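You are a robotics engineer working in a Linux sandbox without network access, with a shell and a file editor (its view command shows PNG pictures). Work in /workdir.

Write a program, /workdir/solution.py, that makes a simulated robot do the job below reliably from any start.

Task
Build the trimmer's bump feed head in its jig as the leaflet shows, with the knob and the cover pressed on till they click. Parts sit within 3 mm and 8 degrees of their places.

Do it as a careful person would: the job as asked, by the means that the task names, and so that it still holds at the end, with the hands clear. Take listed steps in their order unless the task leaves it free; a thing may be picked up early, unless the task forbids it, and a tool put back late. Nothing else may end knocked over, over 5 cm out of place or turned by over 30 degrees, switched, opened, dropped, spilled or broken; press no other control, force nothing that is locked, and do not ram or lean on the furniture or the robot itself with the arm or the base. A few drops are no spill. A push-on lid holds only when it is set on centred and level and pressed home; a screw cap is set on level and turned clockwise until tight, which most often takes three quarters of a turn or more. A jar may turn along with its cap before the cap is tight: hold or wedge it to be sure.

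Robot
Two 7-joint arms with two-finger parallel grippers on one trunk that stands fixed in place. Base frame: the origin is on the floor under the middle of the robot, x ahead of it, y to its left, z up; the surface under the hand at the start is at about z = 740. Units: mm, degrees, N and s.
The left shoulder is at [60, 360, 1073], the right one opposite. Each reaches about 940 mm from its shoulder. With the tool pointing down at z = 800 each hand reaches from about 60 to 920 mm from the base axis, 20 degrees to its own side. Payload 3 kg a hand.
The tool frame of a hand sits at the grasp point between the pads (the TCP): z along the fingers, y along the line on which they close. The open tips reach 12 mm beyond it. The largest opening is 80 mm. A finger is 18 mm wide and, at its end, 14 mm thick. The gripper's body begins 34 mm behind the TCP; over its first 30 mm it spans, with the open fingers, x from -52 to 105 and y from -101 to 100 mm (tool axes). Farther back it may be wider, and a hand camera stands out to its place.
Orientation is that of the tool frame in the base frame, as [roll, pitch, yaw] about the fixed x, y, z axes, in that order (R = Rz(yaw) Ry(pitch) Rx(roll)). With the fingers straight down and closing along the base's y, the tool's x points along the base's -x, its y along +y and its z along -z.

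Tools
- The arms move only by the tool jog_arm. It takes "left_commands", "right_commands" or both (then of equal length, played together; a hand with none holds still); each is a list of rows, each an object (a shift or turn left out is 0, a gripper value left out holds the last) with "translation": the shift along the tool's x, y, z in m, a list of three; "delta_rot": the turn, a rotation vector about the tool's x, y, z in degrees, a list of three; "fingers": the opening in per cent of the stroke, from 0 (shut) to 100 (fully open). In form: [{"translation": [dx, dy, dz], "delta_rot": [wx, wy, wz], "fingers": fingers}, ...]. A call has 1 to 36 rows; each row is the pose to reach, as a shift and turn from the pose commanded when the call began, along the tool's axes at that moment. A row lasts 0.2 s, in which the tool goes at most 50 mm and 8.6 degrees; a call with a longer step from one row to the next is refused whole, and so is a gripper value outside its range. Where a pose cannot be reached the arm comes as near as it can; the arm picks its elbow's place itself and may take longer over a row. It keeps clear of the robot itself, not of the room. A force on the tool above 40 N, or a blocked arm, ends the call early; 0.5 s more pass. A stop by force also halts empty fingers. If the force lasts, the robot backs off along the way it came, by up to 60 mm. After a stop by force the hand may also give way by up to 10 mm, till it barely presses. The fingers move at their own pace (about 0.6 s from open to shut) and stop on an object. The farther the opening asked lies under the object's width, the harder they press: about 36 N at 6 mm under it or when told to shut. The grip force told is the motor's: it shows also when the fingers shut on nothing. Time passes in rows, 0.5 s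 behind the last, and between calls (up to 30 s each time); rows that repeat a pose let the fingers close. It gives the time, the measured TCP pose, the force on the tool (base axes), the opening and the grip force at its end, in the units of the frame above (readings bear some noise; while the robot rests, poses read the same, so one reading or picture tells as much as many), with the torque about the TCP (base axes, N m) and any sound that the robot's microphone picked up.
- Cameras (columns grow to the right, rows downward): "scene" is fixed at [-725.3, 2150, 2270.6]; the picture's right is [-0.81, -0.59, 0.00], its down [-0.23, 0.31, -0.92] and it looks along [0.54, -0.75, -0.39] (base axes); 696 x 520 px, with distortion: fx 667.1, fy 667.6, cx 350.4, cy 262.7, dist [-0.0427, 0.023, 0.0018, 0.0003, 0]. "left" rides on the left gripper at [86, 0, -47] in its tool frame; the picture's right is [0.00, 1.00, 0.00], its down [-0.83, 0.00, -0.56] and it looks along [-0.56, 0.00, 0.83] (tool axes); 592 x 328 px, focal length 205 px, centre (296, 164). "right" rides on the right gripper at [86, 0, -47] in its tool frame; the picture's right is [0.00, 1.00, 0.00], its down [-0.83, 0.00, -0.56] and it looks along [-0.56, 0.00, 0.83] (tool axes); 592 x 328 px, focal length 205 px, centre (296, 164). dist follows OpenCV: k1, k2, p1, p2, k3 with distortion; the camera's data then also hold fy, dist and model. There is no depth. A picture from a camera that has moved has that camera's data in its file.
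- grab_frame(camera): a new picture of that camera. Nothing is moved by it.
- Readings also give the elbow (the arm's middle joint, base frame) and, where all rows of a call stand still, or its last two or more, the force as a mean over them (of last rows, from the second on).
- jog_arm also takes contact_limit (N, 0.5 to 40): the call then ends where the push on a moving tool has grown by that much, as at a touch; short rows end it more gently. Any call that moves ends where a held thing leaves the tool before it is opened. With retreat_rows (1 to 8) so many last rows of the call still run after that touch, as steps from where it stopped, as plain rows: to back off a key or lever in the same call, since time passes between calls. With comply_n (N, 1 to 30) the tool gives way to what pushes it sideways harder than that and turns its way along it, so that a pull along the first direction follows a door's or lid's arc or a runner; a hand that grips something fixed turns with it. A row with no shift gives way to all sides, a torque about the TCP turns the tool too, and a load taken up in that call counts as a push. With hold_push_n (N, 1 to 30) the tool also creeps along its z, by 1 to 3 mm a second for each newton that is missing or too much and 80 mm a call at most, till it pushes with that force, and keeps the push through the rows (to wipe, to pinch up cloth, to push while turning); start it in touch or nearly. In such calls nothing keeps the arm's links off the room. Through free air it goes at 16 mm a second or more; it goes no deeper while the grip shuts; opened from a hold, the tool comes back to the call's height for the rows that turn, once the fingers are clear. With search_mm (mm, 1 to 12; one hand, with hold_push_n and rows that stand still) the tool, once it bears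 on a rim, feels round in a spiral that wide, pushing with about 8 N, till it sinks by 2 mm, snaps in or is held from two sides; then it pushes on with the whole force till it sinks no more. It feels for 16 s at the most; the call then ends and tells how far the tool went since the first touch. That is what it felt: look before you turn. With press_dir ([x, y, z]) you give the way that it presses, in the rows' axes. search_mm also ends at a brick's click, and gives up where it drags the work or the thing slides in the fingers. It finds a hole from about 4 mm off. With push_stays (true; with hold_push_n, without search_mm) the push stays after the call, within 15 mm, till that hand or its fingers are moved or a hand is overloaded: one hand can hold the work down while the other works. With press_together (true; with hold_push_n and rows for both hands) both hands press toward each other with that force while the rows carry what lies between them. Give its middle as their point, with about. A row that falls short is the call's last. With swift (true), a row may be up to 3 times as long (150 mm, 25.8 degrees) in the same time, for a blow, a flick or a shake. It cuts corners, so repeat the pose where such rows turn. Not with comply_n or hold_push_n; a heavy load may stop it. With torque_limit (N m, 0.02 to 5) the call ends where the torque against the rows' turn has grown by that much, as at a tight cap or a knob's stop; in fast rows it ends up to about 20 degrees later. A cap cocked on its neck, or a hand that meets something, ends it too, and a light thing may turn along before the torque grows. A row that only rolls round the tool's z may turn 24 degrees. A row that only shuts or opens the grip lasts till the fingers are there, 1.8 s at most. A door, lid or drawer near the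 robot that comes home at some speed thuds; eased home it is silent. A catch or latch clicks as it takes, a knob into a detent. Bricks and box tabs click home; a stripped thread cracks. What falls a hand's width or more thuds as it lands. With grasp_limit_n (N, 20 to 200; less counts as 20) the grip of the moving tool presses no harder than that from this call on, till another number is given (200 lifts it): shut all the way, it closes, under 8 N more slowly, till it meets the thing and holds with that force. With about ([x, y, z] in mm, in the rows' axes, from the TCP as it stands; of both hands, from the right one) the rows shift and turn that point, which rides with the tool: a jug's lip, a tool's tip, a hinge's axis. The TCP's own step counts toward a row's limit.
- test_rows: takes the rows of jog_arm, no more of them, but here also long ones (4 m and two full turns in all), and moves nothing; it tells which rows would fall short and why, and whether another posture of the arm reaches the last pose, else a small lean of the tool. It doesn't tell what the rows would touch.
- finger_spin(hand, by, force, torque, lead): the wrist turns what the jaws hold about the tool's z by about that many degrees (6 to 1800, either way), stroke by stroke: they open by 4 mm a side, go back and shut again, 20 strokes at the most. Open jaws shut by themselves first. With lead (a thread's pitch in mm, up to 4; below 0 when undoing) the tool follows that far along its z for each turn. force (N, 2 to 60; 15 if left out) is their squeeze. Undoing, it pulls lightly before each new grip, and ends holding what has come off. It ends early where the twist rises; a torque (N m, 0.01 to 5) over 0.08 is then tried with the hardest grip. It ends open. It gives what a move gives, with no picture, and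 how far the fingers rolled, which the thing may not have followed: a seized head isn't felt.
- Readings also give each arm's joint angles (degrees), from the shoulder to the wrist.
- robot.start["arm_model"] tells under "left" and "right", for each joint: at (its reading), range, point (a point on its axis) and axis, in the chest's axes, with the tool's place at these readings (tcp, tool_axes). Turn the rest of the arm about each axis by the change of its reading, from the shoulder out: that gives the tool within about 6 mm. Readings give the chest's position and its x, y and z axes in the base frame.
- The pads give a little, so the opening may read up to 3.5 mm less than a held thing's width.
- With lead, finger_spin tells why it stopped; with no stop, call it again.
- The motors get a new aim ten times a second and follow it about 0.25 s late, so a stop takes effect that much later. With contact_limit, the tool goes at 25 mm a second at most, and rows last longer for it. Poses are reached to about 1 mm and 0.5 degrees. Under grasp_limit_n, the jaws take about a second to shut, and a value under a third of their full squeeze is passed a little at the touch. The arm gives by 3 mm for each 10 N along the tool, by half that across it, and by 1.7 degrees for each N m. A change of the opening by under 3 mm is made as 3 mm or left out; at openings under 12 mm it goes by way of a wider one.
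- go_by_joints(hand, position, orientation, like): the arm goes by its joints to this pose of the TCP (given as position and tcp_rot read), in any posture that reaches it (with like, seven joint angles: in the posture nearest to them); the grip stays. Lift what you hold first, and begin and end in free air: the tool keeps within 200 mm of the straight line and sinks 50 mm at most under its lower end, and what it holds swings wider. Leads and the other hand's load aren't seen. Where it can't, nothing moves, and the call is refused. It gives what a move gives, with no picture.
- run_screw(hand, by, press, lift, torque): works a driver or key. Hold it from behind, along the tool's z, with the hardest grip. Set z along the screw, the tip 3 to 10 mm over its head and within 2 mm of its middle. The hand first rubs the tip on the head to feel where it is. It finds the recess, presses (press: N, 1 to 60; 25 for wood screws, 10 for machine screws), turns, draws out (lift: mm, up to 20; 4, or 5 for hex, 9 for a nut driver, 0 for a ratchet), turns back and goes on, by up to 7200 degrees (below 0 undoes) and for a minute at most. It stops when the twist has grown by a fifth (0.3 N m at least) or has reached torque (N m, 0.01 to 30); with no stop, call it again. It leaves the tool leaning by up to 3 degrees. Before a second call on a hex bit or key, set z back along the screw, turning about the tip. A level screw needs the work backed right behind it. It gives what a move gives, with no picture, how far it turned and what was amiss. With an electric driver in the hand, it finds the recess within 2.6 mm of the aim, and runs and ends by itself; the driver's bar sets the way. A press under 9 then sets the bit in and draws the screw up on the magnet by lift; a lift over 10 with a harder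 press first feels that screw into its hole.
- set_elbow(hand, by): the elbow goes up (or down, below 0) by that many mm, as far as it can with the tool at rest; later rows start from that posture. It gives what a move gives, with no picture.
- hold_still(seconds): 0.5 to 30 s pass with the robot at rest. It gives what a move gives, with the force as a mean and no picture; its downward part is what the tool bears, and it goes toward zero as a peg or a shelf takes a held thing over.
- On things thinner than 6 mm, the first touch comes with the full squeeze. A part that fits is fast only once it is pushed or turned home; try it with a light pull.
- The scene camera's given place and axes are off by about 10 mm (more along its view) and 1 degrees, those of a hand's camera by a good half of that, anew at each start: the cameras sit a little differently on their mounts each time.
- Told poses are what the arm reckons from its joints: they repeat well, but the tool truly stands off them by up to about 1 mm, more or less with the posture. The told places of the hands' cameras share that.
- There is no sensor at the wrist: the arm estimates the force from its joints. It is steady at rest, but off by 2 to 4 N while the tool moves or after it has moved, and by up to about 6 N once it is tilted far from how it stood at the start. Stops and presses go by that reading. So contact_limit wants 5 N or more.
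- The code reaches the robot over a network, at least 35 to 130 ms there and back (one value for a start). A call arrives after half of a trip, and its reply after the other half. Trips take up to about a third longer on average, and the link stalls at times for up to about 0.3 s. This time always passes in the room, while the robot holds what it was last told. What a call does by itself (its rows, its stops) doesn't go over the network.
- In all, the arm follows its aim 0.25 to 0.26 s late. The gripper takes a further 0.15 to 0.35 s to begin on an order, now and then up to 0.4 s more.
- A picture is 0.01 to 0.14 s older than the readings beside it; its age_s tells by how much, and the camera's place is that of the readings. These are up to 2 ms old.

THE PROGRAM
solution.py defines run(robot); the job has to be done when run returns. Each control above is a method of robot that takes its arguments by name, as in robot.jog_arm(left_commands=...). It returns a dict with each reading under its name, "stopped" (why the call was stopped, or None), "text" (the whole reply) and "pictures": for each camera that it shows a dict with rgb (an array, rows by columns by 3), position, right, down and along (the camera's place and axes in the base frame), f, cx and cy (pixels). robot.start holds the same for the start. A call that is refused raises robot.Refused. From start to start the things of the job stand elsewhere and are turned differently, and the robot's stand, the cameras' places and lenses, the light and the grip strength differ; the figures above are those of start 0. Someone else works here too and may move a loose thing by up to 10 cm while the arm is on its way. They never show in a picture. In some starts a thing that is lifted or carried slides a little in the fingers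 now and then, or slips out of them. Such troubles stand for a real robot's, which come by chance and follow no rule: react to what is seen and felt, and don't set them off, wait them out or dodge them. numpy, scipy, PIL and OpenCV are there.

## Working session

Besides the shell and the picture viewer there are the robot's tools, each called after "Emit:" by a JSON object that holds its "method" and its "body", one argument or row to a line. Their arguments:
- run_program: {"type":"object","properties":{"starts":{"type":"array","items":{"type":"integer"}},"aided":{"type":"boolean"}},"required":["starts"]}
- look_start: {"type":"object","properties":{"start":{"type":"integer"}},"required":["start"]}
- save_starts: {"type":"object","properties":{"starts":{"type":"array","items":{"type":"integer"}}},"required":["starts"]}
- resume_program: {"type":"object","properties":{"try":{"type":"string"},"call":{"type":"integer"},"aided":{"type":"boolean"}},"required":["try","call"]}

Start 0 reads:
t: 0.0
left_position: [476.6, 211.0, 1004.6]
left_tcp_rot: [179.9, 0.0, 179.9]
left_force: [0.0, 0.0, 0.0]
left_ft_torque: [0.0, 0.0, 0.0]
left_finger_gap: 80.1
left_finger_force: 0.0
left_joint angles: [11.5, -13.1, 8.2, 143.7, 2.3, 49.3, 17.8]
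left_elbow: [65.0, 347.0, 1399.0]
right_position: [466.3, -255.1, 1107.9]
right_tcp_rot: [180.0, 0.0, -179.8]
right_force: [0.0, 0.0, 0.0]
right_ft_torque: [0.0, 0.0, 0.0]
right_finger_gap: 80.1
right_finger_force: 0.2
right_joint angles: [6.6, -24.2, 7.1, 137.9, 3.1, 66.1, 11.7]
right_elbow: [4.9, -356.1, 1395.0]
chest position: [-0.0, -0.2, 1072.9]
chest axes: [[1.0, 0.0, 0.0], [0.0, 1.0, 0.0], [0.0, 0.0, 1.0]]
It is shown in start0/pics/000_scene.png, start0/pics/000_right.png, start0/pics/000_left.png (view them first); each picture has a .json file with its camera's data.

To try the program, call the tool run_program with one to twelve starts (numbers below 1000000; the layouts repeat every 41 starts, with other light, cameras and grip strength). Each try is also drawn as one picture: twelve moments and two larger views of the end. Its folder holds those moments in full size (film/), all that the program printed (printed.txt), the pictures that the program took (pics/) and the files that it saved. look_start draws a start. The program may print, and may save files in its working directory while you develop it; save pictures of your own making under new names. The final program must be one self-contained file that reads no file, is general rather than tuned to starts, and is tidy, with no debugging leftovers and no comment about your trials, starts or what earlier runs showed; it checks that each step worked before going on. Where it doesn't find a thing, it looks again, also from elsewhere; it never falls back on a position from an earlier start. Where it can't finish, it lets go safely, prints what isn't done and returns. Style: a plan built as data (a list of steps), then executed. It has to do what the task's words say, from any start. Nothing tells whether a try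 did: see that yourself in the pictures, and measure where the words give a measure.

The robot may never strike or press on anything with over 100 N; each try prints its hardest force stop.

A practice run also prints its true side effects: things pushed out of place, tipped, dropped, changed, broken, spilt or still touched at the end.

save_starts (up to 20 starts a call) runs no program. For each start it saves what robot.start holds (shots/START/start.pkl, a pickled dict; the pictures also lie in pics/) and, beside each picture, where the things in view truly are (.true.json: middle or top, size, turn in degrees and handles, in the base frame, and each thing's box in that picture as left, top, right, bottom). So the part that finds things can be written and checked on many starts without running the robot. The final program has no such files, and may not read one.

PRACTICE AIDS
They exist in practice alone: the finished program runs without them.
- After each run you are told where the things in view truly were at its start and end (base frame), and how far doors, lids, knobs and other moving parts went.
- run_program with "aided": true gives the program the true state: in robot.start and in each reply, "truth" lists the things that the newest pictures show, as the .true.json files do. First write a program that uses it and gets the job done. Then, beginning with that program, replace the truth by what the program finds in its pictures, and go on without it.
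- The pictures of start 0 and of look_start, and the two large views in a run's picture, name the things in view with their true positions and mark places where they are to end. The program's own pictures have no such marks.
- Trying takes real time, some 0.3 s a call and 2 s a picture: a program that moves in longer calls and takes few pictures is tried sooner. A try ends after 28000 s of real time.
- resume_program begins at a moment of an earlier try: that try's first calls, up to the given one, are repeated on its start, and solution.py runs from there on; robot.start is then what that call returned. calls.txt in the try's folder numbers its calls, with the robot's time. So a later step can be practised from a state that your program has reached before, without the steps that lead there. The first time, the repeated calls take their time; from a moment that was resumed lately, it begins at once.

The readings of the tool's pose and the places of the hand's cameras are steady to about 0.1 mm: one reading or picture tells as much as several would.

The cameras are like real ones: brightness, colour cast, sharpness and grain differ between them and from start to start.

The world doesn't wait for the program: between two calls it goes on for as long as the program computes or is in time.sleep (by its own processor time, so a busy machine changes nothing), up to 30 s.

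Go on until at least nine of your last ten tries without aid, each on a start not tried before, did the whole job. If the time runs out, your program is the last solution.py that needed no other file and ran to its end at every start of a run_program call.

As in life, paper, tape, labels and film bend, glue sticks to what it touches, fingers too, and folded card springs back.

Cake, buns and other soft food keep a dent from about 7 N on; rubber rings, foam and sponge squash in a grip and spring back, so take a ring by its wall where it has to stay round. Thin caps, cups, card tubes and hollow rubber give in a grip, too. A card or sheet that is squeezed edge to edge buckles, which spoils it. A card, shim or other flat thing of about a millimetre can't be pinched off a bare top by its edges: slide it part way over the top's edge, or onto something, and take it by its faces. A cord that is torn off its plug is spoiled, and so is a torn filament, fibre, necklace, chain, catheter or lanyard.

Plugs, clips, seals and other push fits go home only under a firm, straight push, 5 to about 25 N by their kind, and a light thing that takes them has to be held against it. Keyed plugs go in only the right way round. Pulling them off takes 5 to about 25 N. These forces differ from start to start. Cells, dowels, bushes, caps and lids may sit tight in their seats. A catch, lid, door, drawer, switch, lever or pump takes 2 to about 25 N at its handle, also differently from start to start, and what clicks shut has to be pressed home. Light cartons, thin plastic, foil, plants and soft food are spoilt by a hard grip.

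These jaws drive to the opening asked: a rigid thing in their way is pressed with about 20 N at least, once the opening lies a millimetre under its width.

```bash
cd /workdir; ls -laR . | head -60; cat start0/pics/*.json; nproc; free -g; python3 -c "import cv2, scipy, numpy; print(cv2.__version__, scipy.__version__, numpy.__version__)"
```

```text
.:
total 16
drwxr-xr-x  4 agent agent 4096 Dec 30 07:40 .
drwxr-xr-x 22 root  root  4096 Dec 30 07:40 ..
drwxr-xr-x  2 agent agent 4096 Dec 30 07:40 pics
drwxr-xr-x  3 agent agent 4096 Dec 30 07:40 start0

./pics:
total 8
drwxr-xr-x 2 agent agent 4096 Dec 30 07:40 .
drwxr-xr-x 4 agent agent 4096 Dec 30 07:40 ..

./start0:
total 12
drwxr-xr-x 3 agent agent 4096 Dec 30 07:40 .
drwxr-xr-x 4 agent agent 4096 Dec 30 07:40 ..
drwxr-xr-x 2 agent agent 4096 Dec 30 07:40 pics

./start0/pics:
total 1136
drwxr-xr-x 2 agent agent   4096 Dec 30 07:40 .
drwxr-xr-x 3 agent agent   4096 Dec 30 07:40 ..
-rw-r--r-- 1 agent agent    193 Jan  1  1970 000_left.json
-rw-r--r-- 1 agent agent 275078 Jan  1  1970 000_left.png
-rw-r--r-- 1 agent agent    193 Jan  1  1970 000_right.json
-rw-r--r-- 1 agent agent 311837 Jan  1  1970 000_right.png
-rw-r--r-- 1 agent agent    275 Jan  1  1970 000_scene.json
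-rw-r--r-- 1 agent agent 546479 Jan  1  1970 000_scene.png
{"position": [389.8, 211.5, 1052.6], "right": [0.002, 1.0, 0.0007], "down": [0.8262, -0.0021, 0.5635], "along": [0.5635, -0.0006, -0.8262], "f": 205.3, "cx": 296.0, "cy": 164.0, "age_s": 0.044}{"position": [380.7, -255.8, 1156.0], "right": [-0.003, 1.0, -0.0004], "down": [0.8262, 0.0027, 0.5635], "along": [0.5635, 0.0013, -0.8262], "f": 205.3, "cx": 296.0, "cy": 164.0, "age_s": 0.05}{"position": [-725.3, 2150.0, 2270.6], "right": [-0.8087, -0.5882, 0.0], "down": [-0.2269, 0.312, -0.9226], "along": [0.5426, -0.7461, -0.3858], "f": 667.1, "cx": 350.4, "cy": 262.7, "fy": 667.6, "dist": [-0.0427, 0.023, 0.0018, 0.0003, 0], "model": "radial", "age_s": 0.071}2
               total        used        free      shared  buff/cache   available
Mem:               3           0           3           0           0           3
Swap:              0           0           0
4.12.0 1.16.1 2.3.5
```

View /workdir/start0/pics/000_scene.png

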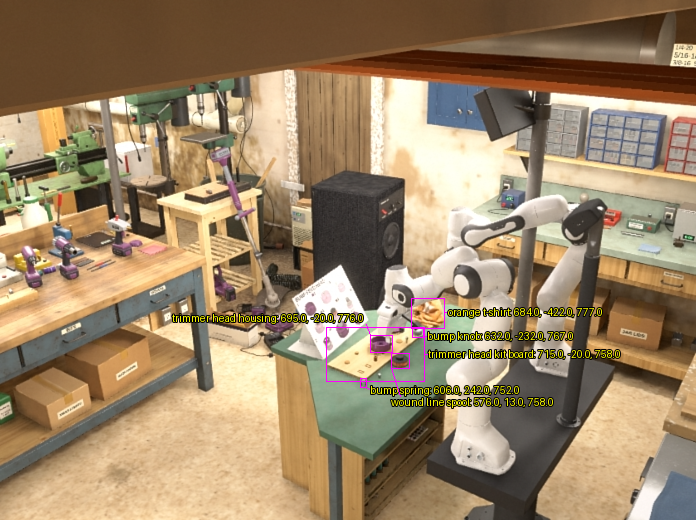

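View /workdir/start0/pics/000_right.png

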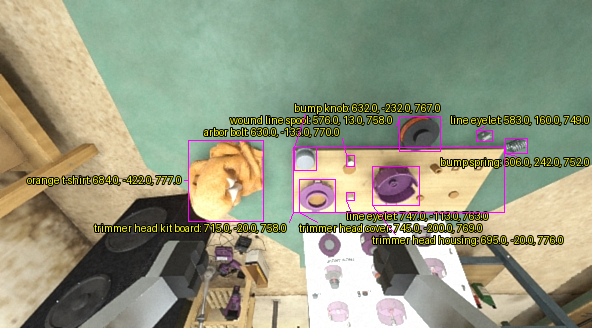

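View /workdir/start0/pics/000_left.png

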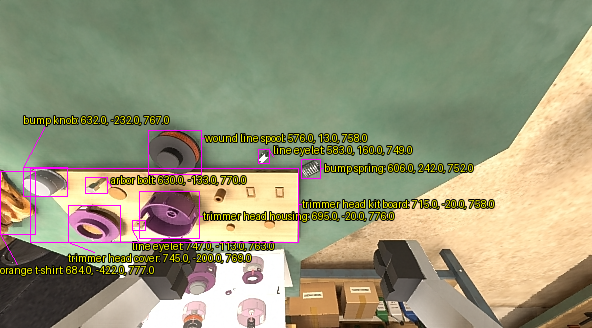

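Emit:
{"method": "save_starts", "body": {
  "starts": [0,1,2,3,4,5,6,7,8,9,10,11,12,13,14,15,16,17,18,19]
}}

```text
shots/0: start.pkl, pics/000_scene.true.json, pics/000_right.true.json, pics/000_left.true.json
shots/1: start.pkl, pics/000_scene.true.json, pics/000_right.true.json, pics/000_left.true.json
shots/2: start.pkl, pics/000_scene.true.json, pics/000_right.true.json, pics/000_left.true.json
shots/3: start.pkl, pics/000_scene.true.json, pics/000_right.true.json, pics/000_left.true.json
shots/4: start.pkl, pics/000_scene.true.json, pics/000_right.true.json, pics/000_left.true.json
shots/5: start.pkl, pics/000_scene.true.json, pics/000_right.true.json, pics/000_left.true.json
shots/6: start.pkl, pics/000_scene.true.json, pics/000_right.true.json, pics/000_left.true.json
shots/7: start.pkl, pics/000_scene.true.json, pics/000_right.true.json, pics/000_left.true.json
shots/8: start.pkl, pics/000_scene.true.json, pics/000_right.true.json, pics/000_left.true.json
shots/9: start.pkl, pics/000_scene.true.json, pics/000_right.true.json, pics/000_left.true.json
shots/10: start.pkl, pics/000_scene.true.json, pics/000_right.true.json, pics/000_left.true.json
shots/11: start.pkl, pics/000_scene.true.json, pics/000_right.true.json, pics/000_left.true.json
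shots/12: start.pkl, pics/000_scene.true.json, pics/000_right.true.json, pics/000_left.true.json
shots/13: start.pkl, pics/000_scene.true.json, pics/000_right.true.json, pics/000_left.true.json
shots/14: start.pkl, pics/000_scene.true.json, pics/000_right.true.json, pics/000_left.true.json
shots/15: start.pkl, pics/000_scene.true.json, pics/000_right.true.json, pics/000_left.true.json
shots/16: start.pkl, pics/000_scene.true.json, pics/000_right.true.json, pics/000_left.true.json
shots/17: start.pkl, pics/000_scene.true.json, pics/000_right.true.json, pics/000_left.true.json
shots/18: start.pkl, pics/000_scene.true.json, pics/000_right.true.json, pics/000_left.true.json
shots/19: start.pkl, pics/000_scene.true.json, pics/000_right.true.json, pics/000_left.true.json
```

```bash
cd /workdir; ls shots/0/pics; cat shots/0/pics/000_left.true.json; echo; cat shots/0/pics/000_right.true.json; echo; cat shots/0/pics/000_scene.true.json; python3 -c "
import pickle
d=pickle.load(open('shots/0/start.pkl','rb'))
for k,v in d.items():
    if k=='pictures':
        for c,p in v.items(): print(c,{a:(b if a!='rgb' else b.shape) for a,b in p.items()})
    else: print(k,':',v)
"
```

```text
000_left.json
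000_left.png
000_left.true.json
000_right.json
000_right.png
000_right.true.json
000_scene.json
000_scene.png
000_scene.true.json
{"time_s": 0.0, "things": [{"name": "arbor bolt", "centre": [630.0, -133.0, 770.0], "size": [13.0, 15.0, 32.0], "yaw": -96.0, "tilt": 0, "foot_top_z": [754.0, 786.0], "box": [85, 177, 107, 193]}, {"name": "line eyelet", "centre": [747.0, -113.0, 763.0], "size": [9.0, 18.0, 18.0], "yaw": 8.0, "tilt": 0, "foot_top_z": [754.0, 772.0], "box": [132, 220, 145, 230]}, {"name": "line eyelet", "centre": [583.0, 160.0, 749.0], "size": [9.0, 18.0, 18.0], "yaw": -136.0, "tilt": 0, "foot_top_z": [740.0, 758.0], "box": [258, 149, 269, 163]}, {"name": "bump spring", "centre": [606.0, 242.0, 752.0], "size": [25.0, 25.0, 26.0], "yaw": -147.0, "tilt": 90, "foot_top_z": [737.0, 767.0], "box": [301, 159, 320, 178]}, {"name": "wound line spool", "centre": [576.0, 13.0, 758.0], "size": [74.0, 74.0, 37.0], "yaw": 118.0, "tilt": 0, "foot_top_z": [740.0, 777.0], "box": [148, 130, 201, 174]}, {"name": "bump knob", "centre": [632.0, -232.0, 767.0], "size": [52.0, 52.0, 27.0], "yaw": -151.0, "tilt": 0, "foot_top_z": [754.0, 781.0], "box": [23, 167, 67, 196]}, {"name": "trimmer head cover", "centre": [745.0, -200.0, 769.0], "size": [92.0, 98.0, 27.0], "yaw": -90.0, "tilt": 0, "foot_top_z": [756.0, 783.0], "box": [68, 205, 120, 242]}, {"name": "trimmer head housing", "centre": [695.0, -20.0, 776.0], "size": [92.0, 99.0, 44.0], "yaw": -90.0, "tilt": 0, "foot_top_z": [754.0, 798.0], "box": [139, 191, 199, 238]}, {"name": "trimmer head kit board", "centre": [715.0, -20.0, 758.0], "size": [480.0, 200.0, 36.0], "yaw": -90.0, "tilt": 0, "foot_top_z": [740.0, 776.0], "box": [30, 168, 298, 242]}, {"name": "orange t-shirt", "centre": [684.0, -422.0, 777.0], "corners": [[732.0, -340.0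, 746.0], [623.0, -327.0, 745.0], [649.0, -496.0, 742.0], [758.0, -510.0, 742.0]], "top_z": 865.0, "own_corners": [[613.0, -421.0, 741.0], [683.0, -408.0, 742.0], [736.0, -511.0, 741.0], [635.0, -347.0, 742.0]], "lies_open": 0.18, "neck": [773.0, -433.0, 745.0], "box": [0, 171, 35, 234]}]}
{"time_s": 0.0, "things": [{"name": "arbor bolt", "centre": [630.0, -133.0, 770.0], "size": [13.0, 15.0, 32.0], "yaw": -96.0, "tilt": 0, "foot_top_z": [754.0, 786.0], "box": [346, 155, 354, 166]}, {"name": "line eyelet", "centre": [747.0, -113.0, 763.0], "size": [9.0, 18.0, 18.0], "yaw": 8.0, "tilt": 0, "foot_top_z": [754.0, 772.0], "box": [346, 192, 354, 200]}, {"name": "line eyelet", "centre": [583.0, 160.0, 749.0], "size": [9.0, 18.0, 18.0], "yaw": -136.0, "tilt": 0, "foot_top_z": [740.0, 758.0], "box": [476, 130, 492, 141]}, {"name": "bump spring", "centre": [606.0, 242.0, 752.0], "size": [25.0, 25.0, 26.0], "yaw": -147.0, "tilt": 90, "foot_top_z": [737.0, 767.0], "box": [505, 138, 527, 153]}, {"name": "wound line spool", "centre": [576.0, 13.0, 758.0], "size": [74.0, 74.0, 37.0], "yaw": 118.0, "tilt": 0, "foot_top_z": [740.0, 777.0], "box": [399, 116, 440, 151]}, {"name": "bump knob", "centre": [632.0, -232.0, 767.0], "size": [52.0, 52.0, 27.0], "yaw": -151.0, "tilt": 0, "foot_top_z": [754.0, 781.0], "box": [294, 147, 316, 170]}, {"name": "trimmer head cover", "centre": [745.0, -200.0, 769.0], "size": [92.0, 98.0, 27.0], "yaw": -90.0, "tilt": 0, "foot_top_z": [756.0, 783.0], "box": [299, 179, 335, 212]}, {"name": "trimmer head housing", "centre": [695.0, -20.0, 776.0], "size": [92.0, 99.0, 44.0], "yaw": -90.0, "tilt": 0, "foot_top_z": [754.0, 798.0], "box": [372, 166, 419, 205]}, {"name": "trimmer head kit board", "centre": [715.0, -20.0, 758.0], "size": [480.0, 200.0, 36.0], "yaw":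 -90.0, "tilt": 0, "foot_top_z": [740.0, 776.0], "box": [293, 147, 504, 212]}, {"name": "orange t-shirt", "centre": [684.0, -422.0, 777.0], "corners": [[732.0, -340.0, 746.0], [623.0, -327.0, 745.0], [649.0, -496.0, 742.0], [758.0, -510.0, 742.0]], "top_z": 865.0, "own_corners": [[613.0, -421.0, 741.0], [683.0, -408.0, 742.0], [736.0, -511.0, 741.0], [635.0, -347.0, 742.0]], "lies_open": 0.18, "neck": [773.0, -433.0, 745.0], "box": [188, 140, 263, 221]}]}
{"time_s": 0.0, "things": [{"name": "arbor bolt", "centre": [630.0, -133.0, 770.0], "size": [13.0, 15.0, 32.0], "yaw": -96.0, "tilt": 0, "foot_top_z": [754.0, 786.0]}, {"name": "line eyelet", "centre": [747.0, -113.0, 763.0], "size": [9.0, 18.0, 18.0], "yaw": 8.0, "tilt": 0, "foot_top_z": [754.0, 772.0]}, {"name": "line eyelet", "centre": [583.0, 160.0, 749.0], "size": [9.0, 18.0, 18.0], "yaw": -136.0, "tilt": 0, "foot_top_z": [740.0, 758.0]}, {"name": "bump spring", "centre": [606.0, 242.0, 752.0], "size": [25.0, 25.0, 26.0], "yaw": -147.0, "tilt": 90, "foot_top_z": [737.0, 767.0], "box": [360, 378, 366, 387]}, {"name": "wound line spool", "centre": [576.0, 13.0, 758.0], "size": [74.0, 74.0, 37.0], "yaw": 118.0, "tilt": 0, "foot_top_z": [740.0, 777.0], "box": [391, 353, 409, 368]}, {"name": "bump knob", "centre": [632.0, -232.0, 767.0], "size": [52.0, 52.0, 27.0], "yaw": -151.0, "tilt": 0, "foot_top_z": [754.0, 781.0], "box": [412, 328, 423, 337]}, {"name": "trimmer head cover", "centre": [745.0, -200.0, 769.0], "size": [92.0, 98.0, 27.0], "yaw": -90.0, "tilt": 0, "foot_top_z": [756.0, 783.0]}, {"name": "trimmer head housing", "centre": [695.0, -20.0, 776.0], "size": [92.0, 99.0, 44.0], "yaw": -90.0, "tilt": 0, "foot_top_z": [754.0, 798.0], "box": [370, 335, 392, 352]}, {"name": "trimmer head kit board", "centre": [715.0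, -20.0, 758.0], "size": [480.0, 200.0, 36.0], "yaw": -90.0, "tilt": 0, "foot_top_z": [740.0, 776.0], "box": [326, 327, 424, 381]}, {"name": "orange t-shirt", "centre": [684.0, -422.0, 777.0], "corners": [[732.0, -340.0, 746.0], [623.0, -327.0, 745.0], [649.0, -496.0, 742.0], [758.0, -510.0, 742.0]], "top_z": 865.0, "own_corners": [[613.0, -421.0, 741.0], [683.0, -408.0, 742.0], [736.0, -511.0, 741.0], [635.0, -347.0, 742.0]], "lies_open": 0.18, "neck": [773.0, -433.0, 745.0], "box": [411, 298, 444, 328]}]}stopped : None
text : t: 0.0
left_position: [476.6, 211.0, 1004.6]
left_tcp_rot: [179.9, 0.0, 179.9]
left_force: [0.0, 0.0, 0.0]
left_ft_torque: [0.0, 0.0, 0.0]
left_finger_gap: 80.1
left_finger_force: 0.0
left_joint angles: [11.5, -13.1, 8.2, 143.7, 2.3, 49.3, 17.8]
left_elbow: [65.0, 347.0, 1399.0]
right_position: [466.3, -255.1, 1107.9]
right_tcp_rot: [180.0, 0.0, -179.8]
right_force: [0.0, 0.0, 0.0]
right_ft_torque: [0.0, 0.0, 0.0]
right_finger_gap: 80.1
right_finger_force: 0.2
right_joint angles: [6.6, -24.2, 7.1, 137.9, 3.1, 66.1, 11.7]
right_elbow: [4.9, -356.1, 1395.0]
chest position: [-0.0, -0.2, 1072.9]
chest axes: [[1.0, 0.0, 0.0], [0.0, 1.0, 0.0], [0.0, 0.0, 1.0]]
t : 0.0
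left_position : [476.6, 211.0, 1004.6]
left_tcp_rot : [179.9, 0.0, 179.9]
left_force : [0.0, 0.0, 0.0]
left_ft_torque : [0.0, 0.0, 0.0]
left_finger_gap : 80.1
left_finger_force : 0.0
left_joint angles : [11.5, -13.1, 8.2, 143.7, 2.3, 49.3, 17.8]
left_elbow : [65.0, 347.0, 1399.0]
right_position : [466.3, -255.1, 1107.9]
right_tcp_rot : [180.0, 0.0, -179.8]
right_force : [0.0, 0.0, 0.0]
right_ft_torque : [0.0, 0.0, 0.0]
right_finger_gap : 80.1
right_finger_force : 0.2
right_joint angles : [6.6, -24.2, 7.1, 137.9, 3.1, 66.1, 11.7]
right_elbow : [4.9, -356.1, 1395.0]
chest position : [-0.0, -0.2, 1072.9]
chest axes : [[1.0, 0.0, 0.0], [0.0, 1.0, 0.0], [0.0, 0.0, 1.0]]
scene {'position': array([-725.3, 2150. , 2270.6]), 'right': array([-0.8087, -0.5882,  0.    ]), 'down': array([-0.2269,  0.312 , -0.9226]), 'along': array([ 0.5426, -0.7461, -0.3858]), 'f': 667.1, 'cx': 350.4, 'cy': 262.7, 'fy': 667.6, 'dist': array([-0.0427,  0.023 ,  0.0018,  0.0003,  0.    ]), 'model': 'radial', 'age_s': 0.071, 'rgb': (520, 696, 3)}
right {'position': array([ 380.7, -255.8, 1156. ]), 'right': array([-3.e-03,  1.e+00, -4.e-04]), 'down': array([0.8262, 0.0027, 0.5635]), 'along': array([ 0.5635,  0.0013, -0.8262]), 'f': 205.3, 'cx': 296.0, 'cy': 164.0, 'age_s': 0.05, 'rgb': (328, 592, 3)}
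left {'position': array([ 389.8,  211.5, 1052.6]), 'right': array([2.e-03, 1.e+00, 7.e-04]), 'down': array([ 0.8262, -0.0021,  0.5635]), 'along': array([ 5.635e-01, -6.000e-04, -8.262e-01]), 'f': 205.3, 'cx': 296.0, 'cy': 164.0, 'age_s': 0.044, 'rgb': (328, 592, 3)}
arm_model : {'left': {'at': [11.47, -13.1, 8.18, 143.65, 2.35, 49.31, 17.78], 'range': [[-164.0, 164.0], [-99.0, 99.0], [-164.0, 164.0], [6.0, 174.0], [-164.0, 164.0], [-33.0, 179.0], [-209.0, 119.0]], 'point': [[60.0, 360.0, 0.0], [60.0, 360.0, 0.0], [-10.2, 374.2, 307.8], [65.4, 346.9, 326.3], [392.8, 237.8, 138.6], [392.8, 237.8, 138.6], [476.6, 210.8, 31.6]], 'axis': [[0.0, 0.0, -1.0], [0.1988, 0.98, 0.0], [0.2221, -0.045, -0.974], [0.3327, 0.9425, 0.0323], [-0.722, 0.2326, 0.6516], [0.3076, 0.9515, 0.0012], [-0.0008, -0.001, 1.0]], 'slides': [False, False, False, False, False, False, False], 'tcp': [476.6, 211.0, -68.4], 'tool_axes': [[-1.0, 0.0023, -0.0008], [0.0023, 1.0, 0.001], [0.0008, 0.001, -1.0]]}, 'right': {'at': [6.6, -24.17, 7.1, 137.87, 3.14, 66.12, 11.66], 'range': [[-164.0, 164.0], [-99.0, 99.0], [-164.0, 164.0], [6.0, 174.0], [-164.0, 164.0], [-33.0, 179.0], [-209.0, 119.0]], 'point': [[60.0, -360.0, 0.0], [60.0, -360.0, 0.0], [-68.5, -374.9, 288.3], [4.5, -356.2, 321.8], [380.0, -273.0, 242.0], [380.0, -273.0, 242.0], [466.2, -255.1, 135.0]], 'axis': [[0.0, 0.0, 1.0], [-0.1149, 0.9934, 0.0], [-0.4067, -0.047, 0.9124], [-0.2261, 0.9728, -0.0506], [0.8954, 0.1871, -0.4042], [-0.2047, 0.9788, -0.0005], [0.0008, -0.0003, -1.0]], 'slides': [False, False, False, False, False, False, False], 'tcp': [466.3, -255.1, 35.0], 'tool_axes': [[-1.0, -0.0027, -0.0008], [-0.0027, 1.0, -0.0003], [0.0008, -0.0003, -1.0]]}}
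```

Emit:
{"method": "save_starts", "body": {
  "starts": [20,21,22,23,24,25,26,27,28,29,30,31,32,33,34,35,36,37,38,39]
}}

```text
shots/20: start.pkl, pics/000_scene.true.json, pics/000_right.true.json, pics/000_left.true.json
shots/21: start.pkl, pics/000_scene.true.json, pics/000_right.true.json, pics/000_left.true.json
shots/22: start.pkl, pics/000_scene.true.json, pics/000_right.true.json, pics/000_left.true.json
shots/23: start.pkl, pics/000_scene.true.json, pics/000_right.true.json, pics/000_left.true.json
shots/24: start.pkl, pics/000_scene.true.json, pics/000_right.true.json, pics/000_left.true.json
shots/25: start.pkl, pics/000_scene.true.json, pics/000_right.true.json, pics/000_left.true.json
shots/26: start.pkl, pics/000_scene.true.json, pics/000_right.true.json, pics/000_left.true.json
shots/27: start.pkl, pics/000_scene.true.json, pics/000_right.true.json, pics/000_left.true.json
shots/28: start.pkl, pics/000_scene.true.json, pics/000_right.true.json, pics/000_left.true.json
shots/29: start.pkl, pics/000_scene.true.json, pics/000_right.true.json, pics/000_left.true.json
shots/30: start.pkl, pics/000_scene.true.json, pics/000_right.true.json, pics/000_left.true.json
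shots/31: start.pkl, pics/000_scene.true.json, pics/000_right.true.json, pics/000_left.true.json
shots/32: start.pkl, pics/000_scene.true.json, pics/000_right.true.json, pics/000_left.true.json
shots/33: start.pkl, pics/000_scene.true.json, pics/000_right.true.json, pics/000_left.true.json
shots/34: start.pkl, pics/000_scene.true.json, pics/000_right.true.json, pics/000_left.true.json
shots/35: start.pkl, pics/000_scene.true.json, pics/000_right.true.json, pics/000_left.true.json
shots/36: start.pkl, pics/000_scene.true.json, pics/000_right.true.json, pics/000_left.true.json
shots/37: start.pkl, pics/000_scene.true.json, pics/000_right.true.json, pics/000_left.true.json
shots/38: start.pkl, pics/000_scene.true.json, pics/000_right.true.json, pics/000_left.true.json
shots/39: start.pkl, pics/000_scene.true.json, pics/000_right.true.json, pics/000_left.true.json
```

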